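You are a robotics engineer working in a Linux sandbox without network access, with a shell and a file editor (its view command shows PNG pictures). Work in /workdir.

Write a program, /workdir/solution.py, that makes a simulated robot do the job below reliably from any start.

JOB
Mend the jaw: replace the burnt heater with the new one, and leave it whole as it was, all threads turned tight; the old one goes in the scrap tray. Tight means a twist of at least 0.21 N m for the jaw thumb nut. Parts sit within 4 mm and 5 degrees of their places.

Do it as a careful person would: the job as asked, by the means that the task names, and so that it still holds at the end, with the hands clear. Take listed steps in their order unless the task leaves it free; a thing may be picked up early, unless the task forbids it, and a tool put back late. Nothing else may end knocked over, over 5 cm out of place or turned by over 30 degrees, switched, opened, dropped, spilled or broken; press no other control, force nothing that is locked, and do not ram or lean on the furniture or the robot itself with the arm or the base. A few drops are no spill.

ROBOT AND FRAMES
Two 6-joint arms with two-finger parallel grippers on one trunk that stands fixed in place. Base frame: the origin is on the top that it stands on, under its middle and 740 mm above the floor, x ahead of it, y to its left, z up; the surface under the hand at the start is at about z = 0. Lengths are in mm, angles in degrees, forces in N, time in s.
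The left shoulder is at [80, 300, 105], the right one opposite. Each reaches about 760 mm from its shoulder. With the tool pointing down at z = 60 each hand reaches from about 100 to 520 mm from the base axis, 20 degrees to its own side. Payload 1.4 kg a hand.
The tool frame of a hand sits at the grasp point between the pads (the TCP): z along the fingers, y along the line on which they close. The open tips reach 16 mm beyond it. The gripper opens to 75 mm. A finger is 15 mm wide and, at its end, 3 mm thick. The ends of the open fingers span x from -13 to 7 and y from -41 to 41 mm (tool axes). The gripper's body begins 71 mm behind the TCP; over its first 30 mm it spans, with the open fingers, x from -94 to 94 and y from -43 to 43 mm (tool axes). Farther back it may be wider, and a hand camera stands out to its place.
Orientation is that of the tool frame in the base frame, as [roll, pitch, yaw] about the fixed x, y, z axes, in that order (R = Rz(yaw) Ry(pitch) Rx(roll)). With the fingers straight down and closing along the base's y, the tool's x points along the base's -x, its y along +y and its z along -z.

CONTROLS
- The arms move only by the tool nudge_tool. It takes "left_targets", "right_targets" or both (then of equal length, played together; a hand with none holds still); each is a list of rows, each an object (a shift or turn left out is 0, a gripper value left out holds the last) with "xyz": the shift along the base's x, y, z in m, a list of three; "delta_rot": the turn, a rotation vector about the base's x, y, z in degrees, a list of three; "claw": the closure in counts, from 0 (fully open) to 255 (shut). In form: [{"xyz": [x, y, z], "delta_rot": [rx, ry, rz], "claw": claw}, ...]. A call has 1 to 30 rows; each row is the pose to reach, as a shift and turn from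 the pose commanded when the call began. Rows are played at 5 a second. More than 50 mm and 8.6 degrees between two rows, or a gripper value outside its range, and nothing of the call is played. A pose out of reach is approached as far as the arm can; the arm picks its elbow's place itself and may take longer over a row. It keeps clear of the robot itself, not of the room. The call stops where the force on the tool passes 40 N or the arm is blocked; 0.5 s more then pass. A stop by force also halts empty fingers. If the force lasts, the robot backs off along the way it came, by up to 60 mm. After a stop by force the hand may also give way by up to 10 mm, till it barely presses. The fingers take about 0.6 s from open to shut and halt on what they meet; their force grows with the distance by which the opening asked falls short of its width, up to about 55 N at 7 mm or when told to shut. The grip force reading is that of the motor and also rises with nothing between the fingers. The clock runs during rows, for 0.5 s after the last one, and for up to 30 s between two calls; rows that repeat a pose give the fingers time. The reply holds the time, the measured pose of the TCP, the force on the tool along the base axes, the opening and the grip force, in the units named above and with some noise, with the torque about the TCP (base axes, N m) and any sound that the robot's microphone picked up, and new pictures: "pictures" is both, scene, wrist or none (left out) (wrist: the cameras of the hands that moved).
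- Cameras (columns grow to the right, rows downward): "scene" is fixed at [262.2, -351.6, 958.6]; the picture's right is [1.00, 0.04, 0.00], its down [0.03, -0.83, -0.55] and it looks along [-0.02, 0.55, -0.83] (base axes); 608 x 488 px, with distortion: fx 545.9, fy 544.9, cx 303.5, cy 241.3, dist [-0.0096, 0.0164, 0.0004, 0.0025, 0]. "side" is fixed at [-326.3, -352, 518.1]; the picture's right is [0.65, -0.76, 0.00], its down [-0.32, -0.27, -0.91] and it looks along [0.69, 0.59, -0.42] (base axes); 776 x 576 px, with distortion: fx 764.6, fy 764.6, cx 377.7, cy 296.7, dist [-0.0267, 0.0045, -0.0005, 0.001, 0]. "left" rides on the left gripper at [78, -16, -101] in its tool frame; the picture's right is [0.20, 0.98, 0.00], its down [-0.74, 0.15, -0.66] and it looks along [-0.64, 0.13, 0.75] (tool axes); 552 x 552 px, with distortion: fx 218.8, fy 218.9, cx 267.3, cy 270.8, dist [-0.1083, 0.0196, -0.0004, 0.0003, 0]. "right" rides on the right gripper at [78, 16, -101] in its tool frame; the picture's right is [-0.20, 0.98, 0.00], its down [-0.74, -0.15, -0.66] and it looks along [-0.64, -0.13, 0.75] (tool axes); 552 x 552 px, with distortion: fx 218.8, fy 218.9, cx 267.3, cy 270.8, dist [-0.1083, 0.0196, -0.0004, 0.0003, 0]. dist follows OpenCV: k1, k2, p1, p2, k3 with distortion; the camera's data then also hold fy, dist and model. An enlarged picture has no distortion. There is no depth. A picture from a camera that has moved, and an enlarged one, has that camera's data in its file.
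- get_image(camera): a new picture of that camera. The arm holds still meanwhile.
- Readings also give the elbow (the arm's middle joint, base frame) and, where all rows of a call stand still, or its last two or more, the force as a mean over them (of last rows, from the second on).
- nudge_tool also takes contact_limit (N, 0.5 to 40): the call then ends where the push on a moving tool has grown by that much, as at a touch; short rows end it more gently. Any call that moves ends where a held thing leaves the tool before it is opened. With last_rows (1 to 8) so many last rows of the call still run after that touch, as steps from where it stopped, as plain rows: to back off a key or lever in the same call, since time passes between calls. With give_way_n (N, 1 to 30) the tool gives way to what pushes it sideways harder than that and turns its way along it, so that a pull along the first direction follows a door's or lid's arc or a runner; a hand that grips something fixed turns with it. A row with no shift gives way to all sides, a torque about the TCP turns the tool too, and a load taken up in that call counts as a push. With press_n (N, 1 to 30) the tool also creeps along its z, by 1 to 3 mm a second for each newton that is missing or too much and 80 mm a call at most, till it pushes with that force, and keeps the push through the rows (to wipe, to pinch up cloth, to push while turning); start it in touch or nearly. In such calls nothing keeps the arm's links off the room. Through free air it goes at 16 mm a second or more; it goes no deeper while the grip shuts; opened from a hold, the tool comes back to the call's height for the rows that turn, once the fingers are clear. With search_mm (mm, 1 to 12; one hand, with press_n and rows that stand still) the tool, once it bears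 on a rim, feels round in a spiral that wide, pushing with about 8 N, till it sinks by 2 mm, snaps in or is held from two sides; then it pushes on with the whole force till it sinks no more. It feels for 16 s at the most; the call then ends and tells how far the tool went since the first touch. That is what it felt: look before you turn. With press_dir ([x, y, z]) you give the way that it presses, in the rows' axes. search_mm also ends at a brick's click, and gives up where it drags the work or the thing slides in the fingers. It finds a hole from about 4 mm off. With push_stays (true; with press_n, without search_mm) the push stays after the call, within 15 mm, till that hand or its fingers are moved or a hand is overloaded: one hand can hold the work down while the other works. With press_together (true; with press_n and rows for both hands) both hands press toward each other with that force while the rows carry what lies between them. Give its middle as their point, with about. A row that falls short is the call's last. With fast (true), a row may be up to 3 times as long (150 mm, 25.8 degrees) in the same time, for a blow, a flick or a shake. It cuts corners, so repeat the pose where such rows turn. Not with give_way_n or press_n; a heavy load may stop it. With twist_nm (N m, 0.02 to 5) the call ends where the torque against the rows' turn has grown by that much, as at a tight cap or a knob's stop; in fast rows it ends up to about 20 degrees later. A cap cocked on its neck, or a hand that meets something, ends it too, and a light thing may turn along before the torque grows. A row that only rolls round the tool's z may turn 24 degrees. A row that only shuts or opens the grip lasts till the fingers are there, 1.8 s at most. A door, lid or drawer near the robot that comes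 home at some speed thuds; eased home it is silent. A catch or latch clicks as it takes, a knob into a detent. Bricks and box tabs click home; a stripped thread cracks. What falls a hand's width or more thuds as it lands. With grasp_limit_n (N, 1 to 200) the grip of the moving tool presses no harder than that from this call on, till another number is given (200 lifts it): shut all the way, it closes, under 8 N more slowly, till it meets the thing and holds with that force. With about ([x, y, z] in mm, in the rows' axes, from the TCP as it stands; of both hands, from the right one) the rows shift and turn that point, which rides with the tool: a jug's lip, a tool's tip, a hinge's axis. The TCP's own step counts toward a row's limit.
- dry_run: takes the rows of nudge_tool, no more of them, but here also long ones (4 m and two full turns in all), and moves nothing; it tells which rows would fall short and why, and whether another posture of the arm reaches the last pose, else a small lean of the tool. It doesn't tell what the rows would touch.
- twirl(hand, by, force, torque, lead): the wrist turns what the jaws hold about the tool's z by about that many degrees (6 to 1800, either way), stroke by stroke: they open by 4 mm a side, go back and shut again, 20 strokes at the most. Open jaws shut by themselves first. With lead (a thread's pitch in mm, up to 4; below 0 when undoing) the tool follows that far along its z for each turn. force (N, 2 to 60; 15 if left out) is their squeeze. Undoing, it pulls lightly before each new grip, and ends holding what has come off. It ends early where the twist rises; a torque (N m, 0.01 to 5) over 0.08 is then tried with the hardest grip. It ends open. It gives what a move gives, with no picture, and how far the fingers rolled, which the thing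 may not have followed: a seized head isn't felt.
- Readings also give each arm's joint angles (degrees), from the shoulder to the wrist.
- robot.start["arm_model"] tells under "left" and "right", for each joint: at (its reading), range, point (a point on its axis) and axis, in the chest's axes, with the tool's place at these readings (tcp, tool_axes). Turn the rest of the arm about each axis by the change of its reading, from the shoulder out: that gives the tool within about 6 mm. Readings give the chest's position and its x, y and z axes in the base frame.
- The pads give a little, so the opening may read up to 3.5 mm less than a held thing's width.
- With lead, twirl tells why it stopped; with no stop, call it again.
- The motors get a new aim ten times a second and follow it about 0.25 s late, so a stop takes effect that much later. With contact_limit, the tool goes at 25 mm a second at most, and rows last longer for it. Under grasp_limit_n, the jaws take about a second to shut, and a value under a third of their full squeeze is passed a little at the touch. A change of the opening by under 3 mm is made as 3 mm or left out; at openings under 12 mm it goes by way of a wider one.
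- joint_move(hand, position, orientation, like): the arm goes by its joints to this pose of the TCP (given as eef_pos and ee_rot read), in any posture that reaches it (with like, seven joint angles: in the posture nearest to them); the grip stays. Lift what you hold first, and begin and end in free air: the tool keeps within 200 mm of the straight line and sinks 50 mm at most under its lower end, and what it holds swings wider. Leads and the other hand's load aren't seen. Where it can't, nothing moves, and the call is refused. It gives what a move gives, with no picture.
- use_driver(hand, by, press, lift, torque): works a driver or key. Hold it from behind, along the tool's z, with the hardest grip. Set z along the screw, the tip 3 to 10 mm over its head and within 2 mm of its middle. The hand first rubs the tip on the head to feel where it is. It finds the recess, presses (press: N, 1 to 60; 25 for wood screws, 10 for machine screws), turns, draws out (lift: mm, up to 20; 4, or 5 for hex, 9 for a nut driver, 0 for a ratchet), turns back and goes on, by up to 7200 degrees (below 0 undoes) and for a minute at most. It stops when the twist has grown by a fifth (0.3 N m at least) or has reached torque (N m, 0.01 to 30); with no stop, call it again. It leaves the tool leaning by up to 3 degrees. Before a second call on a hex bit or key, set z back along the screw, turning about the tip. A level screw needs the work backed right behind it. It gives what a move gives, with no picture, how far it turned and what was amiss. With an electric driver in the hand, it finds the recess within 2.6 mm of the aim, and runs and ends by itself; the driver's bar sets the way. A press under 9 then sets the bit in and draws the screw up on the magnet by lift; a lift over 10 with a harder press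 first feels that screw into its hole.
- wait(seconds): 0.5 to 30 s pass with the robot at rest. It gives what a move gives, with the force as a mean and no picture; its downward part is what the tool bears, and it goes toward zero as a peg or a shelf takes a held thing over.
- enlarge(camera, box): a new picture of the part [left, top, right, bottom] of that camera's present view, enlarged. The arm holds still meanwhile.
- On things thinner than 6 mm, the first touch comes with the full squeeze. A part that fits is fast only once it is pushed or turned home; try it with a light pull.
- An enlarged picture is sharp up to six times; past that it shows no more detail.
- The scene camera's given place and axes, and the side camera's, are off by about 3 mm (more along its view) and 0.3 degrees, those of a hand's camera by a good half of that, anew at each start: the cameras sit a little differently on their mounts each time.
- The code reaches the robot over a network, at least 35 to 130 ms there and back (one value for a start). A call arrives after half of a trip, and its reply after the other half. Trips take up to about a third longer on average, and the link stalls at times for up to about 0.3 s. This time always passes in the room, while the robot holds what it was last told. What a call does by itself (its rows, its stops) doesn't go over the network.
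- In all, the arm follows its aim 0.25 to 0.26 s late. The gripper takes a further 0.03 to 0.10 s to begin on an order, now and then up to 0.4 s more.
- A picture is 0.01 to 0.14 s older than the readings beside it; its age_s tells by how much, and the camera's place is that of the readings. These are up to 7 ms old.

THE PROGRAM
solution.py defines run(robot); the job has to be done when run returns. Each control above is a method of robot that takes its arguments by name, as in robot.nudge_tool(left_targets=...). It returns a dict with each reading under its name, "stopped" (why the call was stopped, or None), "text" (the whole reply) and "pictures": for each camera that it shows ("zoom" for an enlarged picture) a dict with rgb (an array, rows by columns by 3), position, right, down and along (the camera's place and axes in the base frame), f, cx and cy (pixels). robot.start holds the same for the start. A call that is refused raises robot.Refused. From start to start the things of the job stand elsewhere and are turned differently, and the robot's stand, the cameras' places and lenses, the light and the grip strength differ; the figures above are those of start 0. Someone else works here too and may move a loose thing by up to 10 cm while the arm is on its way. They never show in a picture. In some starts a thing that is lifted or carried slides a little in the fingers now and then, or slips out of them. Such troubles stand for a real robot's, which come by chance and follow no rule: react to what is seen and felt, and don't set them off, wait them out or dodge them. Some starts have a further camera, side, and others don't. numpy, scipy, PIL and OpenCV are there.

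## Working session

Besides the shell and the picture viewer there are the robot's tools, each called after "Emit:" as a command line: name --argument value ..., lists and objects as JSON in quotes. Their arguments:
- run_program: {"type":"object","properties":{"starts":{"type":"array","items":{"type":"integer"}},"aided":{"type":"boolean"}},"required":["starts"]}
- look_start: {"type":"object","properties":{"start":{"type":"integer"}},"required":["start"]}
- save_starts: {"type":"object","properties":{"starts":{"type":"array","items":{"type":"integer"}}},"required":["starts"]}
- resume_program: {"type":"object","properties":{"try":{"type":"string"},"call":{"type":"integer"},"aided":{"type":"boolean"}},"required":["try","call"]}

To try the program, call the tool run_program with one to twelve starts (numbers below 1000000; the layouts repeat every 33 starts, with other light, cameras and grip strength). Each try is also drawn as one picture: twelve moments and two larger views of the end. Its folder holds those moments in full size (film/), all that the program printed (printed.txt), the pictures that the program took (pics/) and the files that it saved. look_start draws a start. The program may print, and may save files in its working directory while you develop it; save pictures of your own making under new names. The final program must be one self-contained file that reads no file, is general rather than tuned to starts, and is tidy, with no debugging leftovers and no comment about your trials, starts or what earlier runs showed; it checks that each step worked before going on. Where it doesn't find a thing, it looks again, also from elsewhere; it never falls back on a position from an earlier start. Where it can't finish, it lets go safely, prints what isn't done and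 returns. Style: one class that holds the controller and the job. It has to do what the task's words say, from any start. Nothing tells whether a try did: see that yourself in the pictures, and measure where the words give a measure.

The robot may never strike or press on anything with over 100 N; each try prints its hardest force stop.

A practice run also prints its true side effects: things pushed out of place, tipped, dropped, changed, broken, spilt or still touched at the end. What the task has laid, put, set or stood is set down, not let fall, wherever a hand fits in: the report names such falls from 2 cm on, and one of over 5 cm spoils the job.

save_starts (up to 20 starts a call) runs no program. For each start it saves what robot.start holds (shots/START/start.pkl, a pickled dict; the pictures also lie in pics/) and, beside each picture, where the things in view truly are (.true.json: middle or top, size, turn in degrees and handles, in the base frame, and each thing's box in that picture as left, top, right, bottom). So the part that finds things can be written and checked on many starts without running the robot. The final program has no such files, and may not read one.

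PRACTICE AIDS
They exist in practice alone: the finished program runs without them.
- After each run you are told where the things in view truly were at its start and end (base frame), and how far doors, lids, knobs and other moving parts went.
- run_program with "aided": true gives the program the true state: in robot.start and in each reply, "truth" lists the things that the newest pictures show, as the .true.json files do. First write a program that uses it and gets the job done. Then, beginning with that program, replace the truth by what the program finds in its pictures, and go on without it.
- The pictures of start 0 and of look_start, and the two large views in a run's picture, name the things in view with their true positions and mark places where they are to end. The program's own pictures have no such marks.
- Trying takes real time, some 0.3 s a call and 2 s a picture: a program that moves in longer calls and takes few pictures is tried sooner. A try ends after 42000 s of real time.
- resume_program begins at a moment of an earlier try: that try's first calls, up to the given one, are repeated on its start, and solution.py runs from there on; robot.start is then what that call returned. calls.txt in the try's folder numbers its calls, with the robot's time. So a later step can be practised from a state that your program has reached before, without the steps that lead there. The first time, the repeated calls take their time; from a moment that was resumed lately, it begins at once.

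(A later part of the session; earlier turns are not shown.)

Emit:
run_program --starts '[51,43,41,39,45,42,47,46]' --aided true

```text
start 51: the program ran to its end; ended at 5424 s after 2003 calls; force stops 0; side effects: none; picture: runs/033_start51/film.png
truly, at the start (base frame, mm): new heater middle [485.0, -288.0, 26.0], turned 45.0 degrees; clamp bar middle [322.0, -103.0, 65.0], turned -45.0 degrees; jaw thumb nut middle [276.0, -85.0, 79.0], turned -45.0 degrees; jaw thumb nut middle [368.0, -120.0, 79.0], turned -45.0 degrees; burnt heater middle [340.0, -121.0, 50.0], turned 56.0 degrees; scrap tray top [124.0, 81.0, 4.0], turned -43.0 degrees; leaflet middle [558.0, 1.0, 133.0], turned -41.0 degrees; scrap tray middle [124.0, 81.0, 18.0], turned -43.0 degrees
truly, at the end (base frame, mm): new heater middle [485.0, -288.0, 26.0], turned 45.0 degrees; clamp bar middle [322.0, -103.0, 65.0], turned -45.0 degrees; jaw thumb nut middle [157.0, -100.0, 15.0], turned 125.0 degrees; jaw thumb nut middle [288.0, -531.0, 14.0], turned -85.0 degrees; burnt heater middle [340.0, -121.0, 50.0], turned 56.0 degrees; scrap tray top [124.0, 81.0, 4.0], turned -43.0 degrees; leaflet middle [558.0, 1.0, 133.0], turned -41.0 degrees; scrap tray middle [124.0, 81.0, 18.0], turned -43.0 degrees
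leaflet foot 128.0
   step 1 took 165 tries 0
   step 2 took 151 tries 0
the first nut slipped from the fingers
the first nut is not where it was put
   step 3 took 198 tries 2
the second nut slipped from the fingers
the second nut slipped from the fingers
the second nut is not where it was put
the second nut slipped from the fingers
   step 4 took 368 tries 4
the first nut slipped from the fingers
the first nut is not where it was
the first nut lies where the hand cannot take it
the first nut lies where the hand cannot take it
the first nut is not where it was
the first nut lies where the hand cannot take it
the first nut lies where the hand cannot take it
the first nut lies where the hand cannot take it
the first nut is not where it was
the first nut is not where it was
^^^^^^^^^^^^^^^^^^^^^^^^^^^^^^^^^^^^^^^^^^^^^^
  File "solution.py", line 1636, in step
    job.persist(f, name); checkpoint(n[0] + 1); print('   step', n[0], 'took', round(job.readings['clock'] - t), 'tries', job.tries)
    ~~~~~~~~~~~^^^^^^^^^
  File "solution.py", line 1460, in persist
    raise RuntimeError(f'too many mishaps with the {name}')
RuntimeError: too many mishaps with the first nut

calls 2003 pics 1116 clock 5424.1 real 10341

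start 43: the program ran to its end; ended at 5766 s after 2059 calls; force stops 0; side effects: jaw nut on the floor; picture: runs/033_start43/film.png
truly, at the start (base frame, mm): new heater middle [520.0, -323.0, 26.0], turned 45.0 degrees; clamp bar middle [357.0, -138.0, 65.0], turned -45.0 degrees; jaw thumb nut middle [311.0, -120.0, 79.0], turned -45.0 degrees; jaw thumb nut middle [403.0, -156.0, 79.0], turned -45.0 degrees; burnt heater middle [375.0, -156.0, 50.0], turned 56.0 degrees; scrap tray top [159.0, 46.0, 4.0], turned -43.0 degrees; leaflet middle [614.0, -22.0, 133.0], turned -49.0 degrees; scrap tray middle [159.0, 46.0, 18.0], turned -43.0 degrees
truly, at the end (base frame, mm): new heater middle [521.0, -323.0, 26.0], turned 44.0 degrees; clamp bar middle [357.0, -138.0, 65.0], turned -45.0 degrees; jaw thumb nut middle [212.0, -155.0, 15.0], turned -133.0 degrees; burnt heater middle [376.0, -156.0, 50.0], turned -135.0 degrees; scrap tray top [159.0, 46.0, 4.0], turned -43.0 degrees; leaflet middle [614.0, -22.0, 133.0], turned -49.0 degrees; scrap tray middle [159.0, 46.0, 18.0], turned -43.0 degrees
leaflet foot 159.99999999999997
   step 1 took 166 tries 0
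   step 2 took 150 tries 0
the first nut slipped from the fingers
the first nut is not where it was put
   step 3 took 189 tries 2
the second nut slipped from the fingers
   step 4 took 149 tries 1
the first nut slipped from the fingers
   step 5 took 186 tries 1
the second nut slipped from the fingers
the second nut is not where it was put
the second nut slipped from the fingers
   step 6 took 352 tries 3
the first nut slipped from the fingers
the first nut lies where the hand cannot take it
the first nut lies where the hand cannot take it
the first nut lies where the hand cannot take it
the first nut lies where the hand cannot take it
the first nut lies where the hand cannot take it
the first nut lies where the hand cannot take it
the first nut lies where the hand cannot take it
the first nut lies where the hand cannot take it
the first nut lies where the hand cannot take it
^^^^^^^^^^^^^^^^^^^^^^^^^^^^^^^^^^^^^^^^^^^^^^
  File "solution.py", line 1636, in step
    job.persist(f, name); checkpoint(n[0] + 1); print('   step', n[0], 'took', round(job.readings['clock'] - t), 'tries', job.tries)
    ~~~~~~~~~~~^^^^^^^^^
  File "solution.py", line 1460, in persist
    raise RuntimeError(f'too many mishaps with the {name}')
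RuntimeError: too many mishaps with the first nut

calls 2059 pics 1098 clock 5714.7 real 10742

start 41: the program ran to its end; ended at 2061 s after 960 calls; force stops 0; side effects: none; picture: runs/033_start41/film.png
truly, at the start (base frame, mm): new heater middle [172.0, 45.0, 26.0], turned -45.0 degrees; clamp bar middle [357.0, 209.0, 65.0], turned -135.0 degrees; jaw thumb nut middle [375.0, 255.0, 79.0], turned -135.0 degrees; jaw thumb nut middle [339.0, 163.0, 79.0], turned -135.0 degrees; burnt heater middle [339.0, 190.0, 50.0], turned -34.0 degrees; scrap tray top [541.0, 407.0, 4.0], turned -133.0 degrees; scrap tray middle [541.0, 407.0, 18.0], turned -133.0 degrees; leaflet middle [560.0, 34.0, 133.0], turned -130.0 degrees
truly, at the end (base frame, mm): new heater middle [172.0, 45.0, 26.0], turned -45.0 degrees; clamp bar middle [357.0, 209.0, 65.0], turned -135.0 degrees; jaw thumb nut middle [359.0, 336.0, 15.0], turned 2.0 degrees; jaw thumb nut middle [77.0, 160.0, 12.0], turned -89.0 degrees; burnt heater middle [339.0, 190.0, 50.0], turned -34.0 degrees; scrap tray top [541.0, 407.0, 4.0], turned -133.0 degrees; leaflet middle [560.0, 34.0, 133.0], turned -130.0 degrees
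leaflet foot 156.0
   step 1 took 160 tries 0
   step 2 took 158 tries 0
the first nut slipped from the fingers
the first nut slipped from the fingers
the first nut is not where it was put
the fingers met something above the first nut
the fingers met something above the first nut
the fingers met something above the first nut
the hand met something
the hand met something
the fingers met something above the first nut
the arm was stopped on its way
^^^^^^^^^^^^^^^^^^^^^^^^^^^^^^^^^^^^^^^^^^^^^^
  File "solution.py", line 1636, in step
    job.persist(f, name); checkpoint(n[0] + 1); print('   step', n[0], 'took', round(job.readings['clock'] - t), 'tries', job.tries)
    ~~~~~~~~~~~^^^^^^^^^
  File "solution.py", line 1460, in persist
    raise RuntimeError(f'too many mishaps with the {name}')
RuntimeError: too many mishaps with the first nut

calls 960 pics 435 clock 2061.1 real 3902

start 39: the program ran to its end; ended at 1551 s after 980 calls; force stops 0; side effects: none; picture: runs/033_start39/film.png
truly, at the start (base frame, mm): new heater middle [101.0, -25.0, 26.0], turned -45.0 degrees; clamp bar middle [286.0, 138.0, 65.0], turned -135.0 degrees; jaw thumb nut middle [304.0, 184.0, 79.0], turned -135.0 degrees; jaw thumb nut middle [269.0, 92.0, 79.0], turned -135.0 degrees; burnt heater middle [268.0, 120.0, 50.0], turned -34.0 degrees; scrap tray top [470.0, 336.0, 4.0], turned -133.0 degrees; scrap tray middle [470.0, 336.0, 18.0], turned -133.0 degrees; leaflet middle [461.0, -65.0, 133.0], turned -135.0 degrees
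truly, at the end (base frame, mm): new heater middle [101.0, -25.0, 26.0], turned -45.0 degrees; clamp bar middle [287.0, 138.0, 65.0], turned -135.0 degrees; jaw thumb nut middle [286.0, 264.0, 15.0], turned 152.0 degrees; jaw thumb nut middle [158.0, 140.0, 15.0], turned -139.0 degrees; burnt heater middle [268.0, 120.0, 50.0], turned -45.0 degrees; scrap tray top [470.0, 336.0, 4.0], turned -133.0 degrees; scrap tray middle [470.0, 336.0, 18.0], turned -133.0 degrees; leaflet middle [461.0, -65.0, 133.0], turned -135.0 degrees
leaflet foot 167.99999999999994
   step 1 took 157 tries 0
   step 2 took 165 tries 0
the first nut slipped from the fingers
   step 3 took 111 tries 1
the second nut slipped from the fingers
   step 4 took 136 tries 1
the first nut slipped from the fingers
   step 5 took 153 tries 1
the second nut slipped from the fingers
the second nut slipped from the fingers
   step 6 took 218 tries 2
the first nut slipped from the fingers
   step 7 took 196 tries 1
the second nut slipped from the fingers
the second nut is not where it was put
   step 8 took 198 tries 2
   step 9 took 50 tries 0
the second nut slipped from the fingers
   step 10 took 112 tries 1
all done
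calls 980 pics 245 clock 1551.0 real 1853

start 45: the program ran to its end; ended at 1673 s after 1068 calls; force stops 0; side effects: none; picture: runs/033_start45/film.png
truly, at the start (base frame, mm): new heater middle [556.0, -429.0, 26.0], turned 45.0 degrees; clamp bar middle [392.0, -244.0, 65.0], turned -45.0 degrees; jaw thumb nut middle [346.0, -226.0, 79.0], turned -45.0 degrees; jaw thumb nut middle [438.0, -262.0, 79.0], turned -45.0 degrees; burnt heater middle [411.0, -262.0, 50.0], turned 56.0 degrees; scrap tray top [194.0, -60.0, 4.0], turned -43.0 degrees; leaflet middle [618.0, -116.0, 133.0], turned -41.0 degrees; scrap tray middle [194.0, -60.0, 18.0], turned -43.0 degrees
truly, at the end (base frame, mm): new heater middle [556.0, -429.0, 26.0], turned 45.0 degrees; clamp bar middle [392.0, -244.0, 65.0], turned -45.0 degrees; jaw thumb nut middle [267.0, -244.0, 15.0], turned -8.0 degrees; jaw thumb nut middle [414.0, -391.0, 15.0], turned -64.0 degrees; burnt heater middle [411.0, -262.0, 50.0], turned 56.0 degrees; scrap tray top [194.0, -60.0, 4.0], turned -43.0 degrees; scrap tray middle [194.0, -60.0, 18.0], turned -43.0 degrees; leaflet middle [618.0, -116.0, 133.0], turned -41.0 degrees
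leaflet foot 139.99999999999997
   step 1 took 170 tries 0
   step 2 took 166 tries 0
the first nut slipped from the fingers
   step 3 took 87 tries 1
the second nut slipped from the fingers
the second nut is not where it was put
   step 4 took 193 tries 2
the first nut slipped from the fingers
   step 5 took 85 tries 1
the second nut slipped from the fingers
the second nut is not where it was put
   step 6 took 251 tries 2
the first nut slipped from the fingers
   step 7 took 111 tries 1
the second nut slipped from the fingers
the second nut is not where it was put
the second nut slipped from the fingers
   step 8 took 291 tries 3
the first nut slipped from the fingers
   step 9 took 133 tries 1
the second nut slipped from the fingers
   step 10 took 120 tries 1
all done
calls 1068 pics 275 clock 1673.2 real 2150

start 42: the program ran to its end; ended at 1560 s after 976 calls; force stops 0; side effects: none; picture: runs/033_start42/film.png
truly, at the start (base frame, mm): new heater middle [556.0, -359.0, 26.0], turned 45.0 degrees; clamp bar middle [392.0, -173.0, 65.0], turned -45.0 degrees; jaw thumb nut middle [346.0, -156.0, 79.0], turned -45.0 degrees; jaw thumb nut middle [438.0, -191.0, 79.0], turned -45.0 degrees; burnt heater middle [411.0, -192.0, 50.0], turned 56.0 degrees; scrap tray top [194.0, 11.0, 4.0], turned -43.0 degrees; leaflet middle [580.0, -120.0, 133.0], turned -44.0 degrees; scrap tray middle [194.0, 11.0, 18.0], turned -43.0 degrees
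truly, at the end (base frame, mm): new heater middle [556.0, -359.0, 26.0], turned 45.0 degrees; clamp bar middle [393.0, -173.0, 65.0], turned -45.0 degrees; jaw thumb nut middle [266.0, -174.0, 15.0], turned -117.0 degrees; jaw thumb nut middle [375.0, -316.0, 15.0], turned -32.0 degrees; burnt heater middle [411.0, -192.0, 50.0], turned 56.0 degrees; scrap tray top [194.0, 11.0, 4.0], turned -43.0 degrees; scrap tray middle [194.0, 11.0, 18.0], turned -43.0 degrees; leaflet middle [580.0, -120.0, 133.0], turned -44.0 degrees
leaflet foot 79.99999999999997
   step 1 took 161 tries 0
   step 2 took 151 tries 0
the first nut slipped from the fingers
   step 3 took 196 tries 1
the second nut slipped from the fingers
the second nut is not where it was put
   step 4 took 202 tries 2
the first nut slipped from the fingers
   step 5 took 96 tries 1
the second nut slipped from the fingers
   step 6 took 98 tries 1
the first nut slipped from the fingers
   step 7 took 191 tries 1
the second nut slipped from the fingers
   step 8 took 137 tries 1
the first nut slipped from the fingers
   step 9 took 171 tries 1
the second nut slipped from the fingers
   step 10 took 123 tries 1
all done
calls 976 pics 244 clock 1559.8 real 1936

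start 47: the program ran to its end; ended at 5225 s after 1958 calls; force stops 0; side effects: none; picture: runs/033_start47/film.png
truly, at the start (base frame, mm): new heater middle [520.0, -323.0, 26.0], turned 45.0 degrees; clamp bar middle [357.0, -138.0, 65.0], turned -45.0 degrees; jaw thumb nut middle [311.0, -120.0, 79.0], turned -45.0 degrees; jaw thumb nut middle [403.0, -156.0, 79.0], turned -45.0 degrees; burnt heater middle [375.0, -156.0, 50.0], turned 56.0 degrees; scrap tray top [159.0, 46.0, 4.0], turned -43.0 degrees; leaflet middle [438.0, 43.0, 133.0], turned -48.0 degrees; scrap tray middle [159.0, 46.0, 18.0], turned -43.0 degrees
truly, at the end (base frame, mm): new heater middle [520.0, -323.0, 26.0], turned 45.0 degrees; clamp bar middle [357.0, -138.0, 65.0], turned -45.0 degrees; jaw thumb nut middle [340.0, -233.0, 12.0], turned 108.0 degrees; jaw thumb nut middle [360.0, -265.0, 15.0], turned -112.0 degrees; burnt heater middle [375.0, -156.0, 50.0], turned 56.0 degrees; scrap tray top [159.0, 46.0, 4.0], turned -43.0 degrees; scrap tray middle [159.0, 46.0, 18.0], turned -43.0 degrees; leaflet middle [438.0, 43.0, 133.0], turned -48.0 degrees
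leaflet foot 80.0
   step 1 took 172 tries 0
   step 2 took 156 tries 0
the first nut slipped from the fingers
   step 3 took 157 tries 1
the second nut slipped from the fingers
the second nut is not where it was put
   step 4 took 262 tries 2
the first nut slipped from the fingers
the first nut is not where it was put
the first nut is not where it was put
   step 5 took 235 tries 3
the second nut slipped from the fingers
the second nut lies where the hand cannot take it
the second nut lies where the hand cannot take it
the second nut lies where the hand cannot take it
the second nut lies where the hand cannot take it
the second nut lies where the hand cannot take it
the second nut lies where the hand cannot take it
the second nut lies where the hand cannot take it
the second nut lies where the hand cannot take it
the second nut lies where the hand cannot take it
^^^^^^^^^^^^^^^^^^^^^^^^^^^^^^^^^^^^^^^^^^^^^
  File "solution.py", line 1636, in step
    job.persist(f, name); checkpoint(n[0] + 1); print('   step', n[0], 'took', round(job.readings['clock'] - t), 'tries', job.tries)
    ~~~~~~~~~~~^^^^^^^^^
  File "solution.py", line 1460, in persist
    raise RuntimeError(f'too many mishaps with the {name}')
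RuntimeError: too many mishaps with the second nut

calls 1958 pics 1083 clock 5173.6 real 9927

start 46: the program ran to its end; ended at 4671 s after 1603 calls; force stops 0; side effects: none; picture: runs/033_start46/film.png
truly, at the start (base frame, mm): new heater middle [172.0, 45.0, 26.0], turned -45.0 degrees; clamp bar middle [357.0, 209.0, 65.0], turned -135.0 degrees; jaw thumb nut middle [375.0, 255.0, 79.0], turned -135.0 degrees; jaw thumb nut middle [339.0, 163.0, 79.0], turned -135.0 degrees; burnt heater middle [339.0, 190.0, 50.0], turned -34.0 degrees; scrap tray top [541.0, 407.0, 4.0], turned -133.0 degrees; scrap tray middle [541.0, 407.0, 18.0], turned -133.0 degrees; leaflet middle [531.0, 8.0, 133.0], turned -131.0 degrees
truly, at the end (base frame, mm): new heater middle [172.0, 45.0, 26.0], turned -45.0 degrees; clamp bar middle [357.0, 209.0, 65.0], turned -135.0 degrees; jaw thumb nut middle [357.0, 336.0, 15.0], turned 105.0 degrees; jaw thumb nut middle [136.0, 321.0, 15.0], turned 155.0 degrees; burnt heater middle [339.0, 190.0, 50.0], turned -45.0 degrees; scrap tray top [541.0, 407.0, 4.0], turned -133.0 degrees; leaflet middle [531.0, 8.0, 133.0], turned -131.0 degrees; scrap tray middle [541.0, 407.0, 18.0], turned -133.0 degrees
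leaflet foot 156.00000000000003
   step 1 took 164 tries 0
   step 2 took 153 tries 0
the first nut slipped from the fingers
   step 3 took 138 tries 1
the second nut slipped from the fingers
the second nut is not where it was put
   step 4 took 208 tries 2
the first nut slipped from the fingers
the first nut lies where the hand cannot take it
the first nut lies where the hand cannot take it
the first nut is not where it was
the first nut lies where the hand cannot take it
the first nut lies where the hand cannot take it
the first nut lies where the hand cannot take it
the first nut lies where the hand cannot take it
the first nut lies where the hand cannot take it
the first nut is not where it was
^^^^^^^^^^^^^^^^^^^^^^^^^^^^^^^^^^^^^^^^^^^^^^
  File "solution.py", line 1636, in step
    job.persist(f, name); checkpoint(n[0] + 1); print('   step', n[0], 'took', round(job.readings['clock'] - t), 'tries', job.tries)
    ~~~~~~~~~~~^^^^^^^^^
  File "solution.py", line 1460, in persist
    raise RuntimeError(f'too many mishaps with the {name}')
RuntimeError: too many mishaps with the first nut

calls 1603 pics 874 clock 4671.2 real 9263
```

```bash
cd /workdir && ls && wc -l src/*.py && cat mk && ls runs | tail -5 && df -h . | tail -1
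```

```text
dev
exp
mk
old
pics
runs
shots
solution.py
src
start0
tools
view
  102 src/1_geom.py
  136 src/2_shapes.py
  131 src/3_things.py
  255 src/4_vision.py
   87 src/5_arm.py
  789 src/6_job.py
 1500 total
#!/usr/bin/env python3
"""mk final | mk SCRIPT [RUN STEP [LAST]]"""
import sys,glob,pickle,base64,zlib,os
class Refused(Exception): pass
src=''.join(open(f).read() for f in sorted(glob.glob('/workdir/src/[1-9]_*.py')))
a=sys.argv[1:]
if a[0]!='final':
    state=None; calls=0; first=0; last=int(a[3]) if len(a)>3 else 99
    if len(a)>1 and a[1]!='-':
        d=glob.glob(f'/workdir/runs/{a[1]}*')[0]; first=a[2]
        calls,st=pickle.load(open(f'{d}/ckpt_{first}.pkl','rb')); st.pop('mishaps',0); state=base64.b64encode(zlib.compress(pickle.dumps(st))).decode()
        print('resume',d[9:],'call',calls); first=int(first) if first.isdigit() else 0
    traced='calibrate_eye choose_grasp best_of travel pick set_down insert let_go hold_over lower straddle unscrew find seek tighten park fetch recover find_leaflet give_up'.split()
    src+=f'\n\nSTATE={state!r}\nCALLS0={calls}\nFIRST,LAST={first},{last}\nTRACED={traced}\n'+open('/workdir/dev/harness.py').read()+open(f'/workdir/dev/s_{a[0]}.py').read()
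open('/workdir/solution.py','w').write(src); compile(src,'solution.py','exec'); os.system('date')
033_start43
033_start45
033_start46
033_start47
033_start51
/dev/vda        252G   15G   67G  18% /
```

```bash
cd /workdir && cat src/1_geom.py src/2_shapes.py src/3_things.py
```

```text
"""Replaces the burnt heater of a crimp jaw, with the arm that stands nearest to it.

Things are found by their colours and then measured by fitting their edges to enlarged pictures. The jaw is
bolted down and serves as the landmark from which the error of the arm's readings is learnt.
Poses are 4 x 4 matrices in the base frame; lengths are in mm and angles in degrees.
"""
import contextlib
import itertools
import math
from collections import namedtuple
from functools import reduce
from operator import itemgetter
from types import SimpleNamespace

import cv2
import numpy as np
from scipy.ndimage import maximum_filter1d
from scipy.optimize import lsq_linear
from scipy.spatial import ConvexHull
from scipy.spatial.transform import Rotation

# ------------------------------------------------------------------------------------------------ poses

UP = np.array([0.0, 0.0, 1.0])


def pose(xyz=(0, 0, 0), turn=(0, 0, 0)):
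    """The pose with this origin, turned by this rotation vector."""
    out = np.eye(4)
    out[:3, :3] = cv2.Rodrigues(np.radians(np.asarray(turn, float)))[0]
    out[:3, 3] = xyz
    return out


def framed(origin, axes):
    """The pose with this origin and these x, y and z axes."""
    return pose(origin, Rotation.from_matrix(np.transpose(axes)).as_rotvec(degrees=True))


def inv(T):
    out = np.eye(4)
    out[:3, :3] = T[:3, :3].T
    out[:3, 3] = -T[:3, :3].T @ T[:3, 3]
    return out


def apply(T, points):
    return np.asarray(points, float) @ T[:3, :3].T + T[:3, 3]


def raised(T, by):
    return pose(by * UP) @ T


def backed(T, by):
    """A hand's pose drawn back upward, as steeply as it can without its pads moving sideways."""
    way = UP - T[2, 1] * T[:3, 1]
    return pose(by * way / norm(way)) @ T


def gap(A, B):
    """The shift and the rotation vector, as six numbers, that lead from pose A to pose B."""
    return np.r_[B[:3, 3] - A[:3, 3], Rotation.from_matrix(B[:3, :3] @ A[:3, :3].T).as_rotvec(degrees=True)]


def stepped(T, step):
    """The pose that this shift and rotation vector lead to."""
    out = pose(turn=step[3:]) @ T
    out[:3, 3] = T[:3, 3] + step[:3]
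    return out


def norm(v):
    return float(np.linalg.norm(v))


def wrap(angle):
    return (angle + 180) % 360 - 180


def bearing(v):
    return math.degrees(math.atan2(v[1], v[0]))


def slant(a, b=UP):
    """The angle between two unit vectors."""
    return math.degrees(math.acos(np.clip(np.dot(a, b), -1, 1)))


def levelled(T, z=0):
    return pose((*T[:2, 3], z), (bearing(T[:, 1]) - 90) * UP)


def cheapest(options, further):
    """Of these pairs of a cost and an option, the best one once a further cost is added; else inf and None."""
    best = math.inf, None
    for cost, option in sorted(options, key=itemgetter(0)):
        if cost < best[0]:
            best = min(best, (cost + further(option), option), key=itemgetter(0))
    return best


# ------------------------------------------------------------------------------------------------ shapes

# A row of edges holds a point, the edge's direction, the two faces that meet there, whether they meet in a crease,
# how much the edge counts and the length that the point stands for. A solid is convex: its planes and a ball round it.
Shape = namedtuple('Shape', 'edges solids')
NOTHING = Shape(np.zeros((0, 15)), [])


def union(*shapes):
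    return Shape(np.vstack([shape.edges for shape in (NOTHING, *shapes)]), sum((shape.solids for shape in shapes), []))


def placed(shape, T):
    rows, back = shape.edges.copy(), inv(T)
    rows[:, :3] = apply(T, rows[:, :3])
    rows[:, 3:12] = (rows[:, 3:12].reshape(-1, 3) @ T[:3, :3].T).reshape(-1, 9)
    return Shape(rows, [(planes @ back, apply(T, middle), size) for planes, middle, size in shape.solids])


def edges_of(shape):
    """The edges that count, without the solids."""
    return Shape(shape.edges[shape.edges[:, 13] > 0], [])


def edge(a, b, face1, face2, crease, weight):
    length = norm(b - a)
    count = int(length / (1.5 if weight else 8) + 0.77) or 1
    points = a + np.outer((np.arange(count) + 0.5) / count, b - a)
    common = np.r_[(b - a) / length, face1, face2, crease, weight, length / count]
    return Shape(np.hstack([points, np.tile(common, (count, 1))]), [])


def solid(corners):
    middle = corners.mean(axis=0)
    planes = np.unique(ConvexHull(corners).equations.round(4), axis=0)
    return Shape(NOTHING.edges, [(planes, middle, np.linalg.norm(corners - middle, axis=1).max())])


def circle(centre, radius, count=28):
    angles = np.arange(count) * 2 * math.pi / count
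    return np.asarray(centre, float) + radius * 1.004 * np.c_[np.cos(angles), np.sin(angles)]


def rectangle(x, y):
    return np.array([(x[0], y[0]), (x[1], y[0]), (x[1], y[1]), (x[0], y[1])], float)


def rounded(half, radius):
    """A rectangle about the origin with round corners."""
    arc = circle((0, 0), radius, 16)
    return np.array([arc[(4 * k + i) % 16] + np.multiply(signs, np.subtract(half, radius))
                     for k, signs in enumerate(((1, 1), (-1, 1), (-1, -1), (1, -1))) for i in range(5)])


def prism(section, axis, ends, weight=1.0, rims=(1, 1), creases=True):
    """A convex, anticlockwise section drawn out along an axis."""
    frame = np.roll(np.eye(3), -(axis + 1), axis=0)
    rings = [np.c_[section, np.full(len(section), end)] @ frame for end in ends]
    sides = np.cross(np.roll(rings[0], -1, axis=0) - rings[0], frame[2])
    sides /= np.linalg.norm(sides, axis=1)[:, None]
    parts = [solid(np.vstack(rings))]
    for i in range(len(section)):
        parts.append(edge(rings[0][i], rings[1][i], sides[i - 1], sides[i], creases, weight))
        parts += [edge(ring[i - 1], ring[i], sides[i - 1], sign * frame[2], True, weight * rim)
                  for ring, sign, rim in zip(rings, (-1, 1), rims)]
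    return union(*parts)


def box(x, y, z, **how):
    return prism(rectangle(x, y), 2, z, **how)


def rod(centre, radius, axis, ends, **how):
    return prism(circle(centre, radius), axis, ends, creases=False, **how)


def taper(near, far, weight):
    """The solid between two four-cornered sections; only its outline shows."""
    sides = np.cross(np.roll(far, -1, axis=0) - near, far - np.roll(near, -1, axis=0))
    outward = np.sign((sides * (near - (near + far).mean(axis=0) / 2)).sum(1))
    sides *= (outward / np.linalg.norm(sides, axis=1))[:, None]
    return union(solid(np.vstack([near, far])),
                 *(edge(near[i], far[i], sides[i - 1], sides[i], False, weight) for i in range(4)))


def mark(outline, z, weight=1.0, facing=UP):
    """An outline drawn on a level face."""
    corners = np.c_[outline, np.full(len(outline), z)]
    return union(*(edge(a, b, facing, facing, True, weight) for a, b in zip(corners, np.roll(corners, 1, axis=0))))


def free_run(shape, points, ends):
    """How far each point gets on the straight way to its end before it is in the shape; inf if it never is."""
    run = np.full(len(points), np.inf)
    distance = np.linalg.norm(ends - points, axis=1)
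    rays = (ends - points) / distance[:, None]
    for planes, middle, size in shape.solids:
        aside = ((middle - points) ** 2).sum(1) - ((middle - points) * rays).sum(1) ** 2
        near = np.flatnonzero(aside < size ** 2)
        rate = rays[near] @ planes[:, :3].T + 1e-12
        reach = -(points[near] @ planes[:, :3].T + planes[:, 3] + 0.05) / rate
        enter = np.where(rate < 0, reach, 0).max(axis=1)
        hit = enter < np.minimum(np.where(rate > 0, reach, np.inf).min(axis=1), distance[near])
        run[near] = np.minimum(run[near], np.where(hit, enter, np.inf))
    return run


def hidden_by(shape, points, eye):
    """Which of these points lie in or behind the shape, seen from the eye."""
    return free_run(shape, points, eye) < np.inf


def middle_of(shape):
    return shape.edges[:, :3].mean(axis=0)


def lowest(shape, T):
    return apply(T, shape.edges[:, :3])[:, 2].min()


def grounded(shape, turn):
    """The pose in which a shape, turned so, touches the table with its middle over the origin."""
    T = pose(turn=turn)
    return pose((*-apply(T, middle_of(shape))[:2], -lowest(shape, T))) @ T


def clearance(first, second, enough=40):
    """About how far two shapes are apart, up to enough; below zero they overlap."""
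    for one, other in ((first, second), (second, first)):
        points = one.edges[::3, :3]
        for planes, middle, size in other.solids:
            near = points[((points - middle) ** 2).sum(1) < (size + max(enough, 0)) ** 2]
            enough = (near @ planes[:, :3].T + planes[:, 3]).max(axis=1).min(initial=enough)
    return enough


# ------------------------------------------------------------------------------------------------ the things

PAD = np.array([0.0, 0.0, 9.0])  # the place between the finger tips that takes hold of a thing, in the tool's axes
STUDS = {'first nut': (45, 20), 'second nut': (-45, -20)}
GROOVE_Z, BAR_Z, NUT_Z, STUD_TOP = 49.3, 50, 64, 73
PITCH = 1.25


def finger(side):
    levels = ((13.7, -4.7, 0, 2.5), (-1.7, -18.6, 0, 5.3), (-14.8, -30.2, 0.9, 7.8), (-52.3, -64.2, 3.2, 23.9),
              (-72, -70, 4, 25))
    sections = [np.array([(x, side * y, z) for x, y in rectangle((back, 6.6), (inner, outer))])
                for z, back, inner, outer in levels]
    return union(*map(taper, sections, sections[1:], (1, 1, 1, 0)))


FINGERS = {side: finger(side) for side in (-1, 1)}
WRIST = union(box((-94, 14), (-55, 55), (-100, -68), weight=0), box((-110, 5), (-45, 45), (-220, -100), weight=0))
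CAMERA = box((60, 105), (-35, 35), (-135, -88), weight=0)


def hand_shape(opening):
    """The fingers and the wrist, in the tool's axes."""
    return union(WRIST, *(placed(shape, pose((0, side * opening / 2, 0))) for side, shape in FINGERS.items()))


def hand_pose(point, yaw, lean=0):
    """The hand with its pads at this point, facing that way, its fingers pointing down or leaning ahead."""
    return pose(point, yaw * UP) @ pose(turn=(0, 180 - lean, 0)) @ pose(-PAD)


def centred(T):
    """A part's pose in the tool's axes, once the flat pads have drawn it to their middle and squared it up."""
    y, z = np.array([0, math.copysign(1, T[1, 1]), 0]), T[:3, 2] * (1, 0, 1)
    return framed(T[:3, 3] * (1, 0, 1), [np.cross(y, z) / norm(z), y, z / norm(z)])


def lattice(xs, ys, z):
    return np.stack(np.meshgrid(xs, ys, float(z), indexing='ij'), axis=-1).reshape(-1, 3)


def spots(colour, xs, ys, z):
    return colour, lattice(xs, ys, z)


def ring(colour, outline, z):
    return colour, np.c_[outline, np.full(len(outline), z)]


def ground(outline):
    return [ring('table', outline, 0)]


# A kind of thing has its shape, patches of colour that tell it from others, a border round it where the table
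# shows, and the ways in which it may lie on the table. One that may lean on others has feet, and tilts to be tried.
# Where less than the share faint of its outline is seen, it is not there.
Kind = namedtuple('Kind', 'shape patches border ways feet tilts faint',
                  defaults=[(pose(), pose(turn=180 * UP)), np.zeros((1, 3)), [(0, 0, 0)], 0.44])

JAW = Kind(
    union(box((-99.9, 99.9), (-44.9, 44.9), (0, 6.9), rims=(0.3, 1)),
          *(mark(circle((x, y), 7.5), 9.25) for x in (-89, 89) for y in (-34, 34)),
          mark(rectangle((-30.2, 30.2), (-45, -35.5)), 8),
          box((-74.9, 74.9), (-30, 30), (16, 38.2), rims=(1, 0)),
          box((-74.9, 74.9), (-34.1, -30), (17, 38.7), weight=0.4),
          *(edges_of(box(xs, (-30, 30), (38.2, 49.3), rims=(0.2, 1))) for xs in ((-74.9, -15.1), (15.1, 74.9))),
          *(box(xs, ys, (38.2, 49.3), weight=0) for xs in ((-74.9, -15.1), (15.1, 74.9))
            for ys in ((-30, -6.7), (6.7, 30))), box((-74.9, -57.5), (-30, 30), (38.2, 49.3), weight=0),
          *(box(xs, (-7, 7), (38.2, 42.7), weight=0) for xs in ((-58, -15.1), (15.1, 74.9))),
          *(rod(stud, 3.85, 2, (49.3, STUD_TOP), rims=(0.3, 0.5)) for stud in STUDS.values())),
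    [spots('blue', (-90, 90), (-18, 0, 18), 7), spots('blue', (-65, -45, 45, 65), (-40, 40), 7)],
    ground(rounded((114, 59), 45)))

BAR = Kind(
    union(box((-70, 70), (-29, 29), (0, 14)), box((-17.5, 17.5), (-6.2, 6.2), (14, 29), weight=0.3),
          *(mark(circle(stud, 4.6), 14, weight=0.5) for stud in STUDS.values())),
    [spots('pale', (-60, -30, 0, 30, 60), (-20, 0, 20), 14)], ground(rounded((84, 44), 25)), [pose()],
    lattice(np.linspace(-68, 68, 18), np.linspace(-27, 27, 8), 0),
    lattice(sorted(range(-36, 37, 12), key=abs), sorted(range(-48, 49, 12), key=abs), 0), 0.5)

NUT_SHAPE = union(rod((0, 0), 13.7, 2, (19, 29.5)), rod((0, 0), 7.75, 2, (0, 19)),
                  mark(circle((0, 0), 4.25), 29.5), mark(circle((0, 0), 4.25), 0, facing=-UP))
ON_SIDE, ON_RIM = 72.6, 92  # the tilts of a nut that lies with its neck on the table, and off it
NUT = Kind(NUT_SHAPE, [ring('brass', circle((0, 0), 8, 10), 25)], ground(circle((0, 0), 30, 12)),
           [pose(), grounded(NUT_SHAPE, (0, 180, 0)),
            *(pose(turn=yaw * UP) @ grounded(NUT_SHAPE, (0, tilt, 0))
              for tilt in (ON_SIDE, ON_RIM) for yaw in range(0, 360, 24))], faint=0.38)

HEATER = union(rod((0, 0), 6.05, 0, (-56.3, 76.6)), rod((0, 0), 9.4, 0, (76.6, 96.7)), rod((0, 0), 2.2, 0, (96.7, 106)))
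LYING = (ground(rounded((100, 20), 15) + (25, 0)), [pose(turn=yaw * UP) @ pose((-20, 0, 7)) for yaw in (0, 180)],
         lattice(range(-76, 77, 4), (0,), 0), lattice((0,), sorted(range(-36, 37, 6), key=abs), 0), 0.33)
OLD_HEATER = Kind(HEATER, [spots('dark', range(-50, 95, 10), (0,), 0)], *LYING)
NEW_HEATER = Kind(HEATER, [spots('pale', range(-50, 75, 20), (0,), 3), spots('pale', (83, 92), (-4, 4), 5)], *LYING)

REST = Kind(
    union(box((-73.7, 73.7), (-27.3, 27.3), (0, 5), rims=(0.3, 1)),
          mark(circle((63.5, -18), 7.06), 7.3), mark(circle((-63.5, 18), 7.06), 7.3),
          mark(rectangle((-34.4, 35), (-25, -13.65)), 5.9),
          *(box(xs, ys, (5, 27.2), weight=0.3) for xs in ((-48.7, -39.1), (49.75, 59))
            for ys in ((-11.3, -4.65), (9.65, 16.3))),
          *(box(xs, (-5, 10), (5, 18.5), weight=0) for xs in ((-48.7, -39.1), (49.75, 59)))),
    [spots('blue', range(-45, 70, 18), (21,), 5), spots('blue', (-67, -55, -43, 45), (-20,), 5),
     spots('pale', (-28, -10, 10, 28), (-19,), 6)], ground(rounded((90, 42), 35)))
ON_REST = pose((-8, 1.5, 25))

TRAY = Kind(
    union(edges_of(prism(rounded((105, 55), 12), 2, (0, 35), creases=False)),
          box((-100, 100), (-50, 50), (0.5, 4), weight=0),
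          *(box((-98, 98), ys, (0.5, 34.5), weight=0) for ys in ((-54, -50), (50, 54))),
          *(box(xs, (-48, 48), (0.5, 34.5), weight=0) for xs in ((-104, -100), (100, 104)))),
    [spots('red', range(-99, 100, 33), (-49, 0, 49), z) for z in (4, 32)], [], faint=0.52)

# the room that is kept clear of behind the leaflet's foot
LEAFLET = Kind(prism(np.array([(0, 0), (300, 0), (300, 265), (95, 265)], float), 0, (-400, 400), weight=0), [], [])

# the feet of the robot's own trunk and arms, and with them its slanting mast
ROBOT = Kind(union(rod((0, 0), 52, 2, (0, 90), weight=0),
                   *(rod((60, y), 55, 2, (0, 140), weight=0) for y in (-300, 300))), [], [])
ROBOT_BODY = union(ROBOT.shape, placed(rod((0, 0), 35, 2, (0, 500), weight=0), pose(75 * UP, (0, -19, 0))))

KINDS = {'jaw': JAW, 'bar': BAR, 'first nut': NUT, 'second nut': NUT, 'burnt heater': OLD_HEATER,
         'new heater': NEW_HEATER, 'rest': REST, 'tray': TRAY, 'leaflet': LEAFLET, 'robot': ROBOT}

CLOSED_JAW = Kind(
    union(JAW.shape, placed(BAR.shape, pose(BAR_Z * UP)), placed(HEATER, pose(GROOVE_Z * UP)),
          *(placed(NUT.shape, pose((*stud, NUT_Z))) for stud in STUDS.values())),
    JAW.patches + [spots('pale', (-60, -20, 20, 60), (-12, 12), NUT_Z)]
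    + [ring('brass', circle(stud, 8, 5), NUT_Z + 29) for stud in STUDS.values()], JAW.border)
FULL_REST = REST._replace(shape=union(REST.shape, placed(HEATER, ON_REST)))
```

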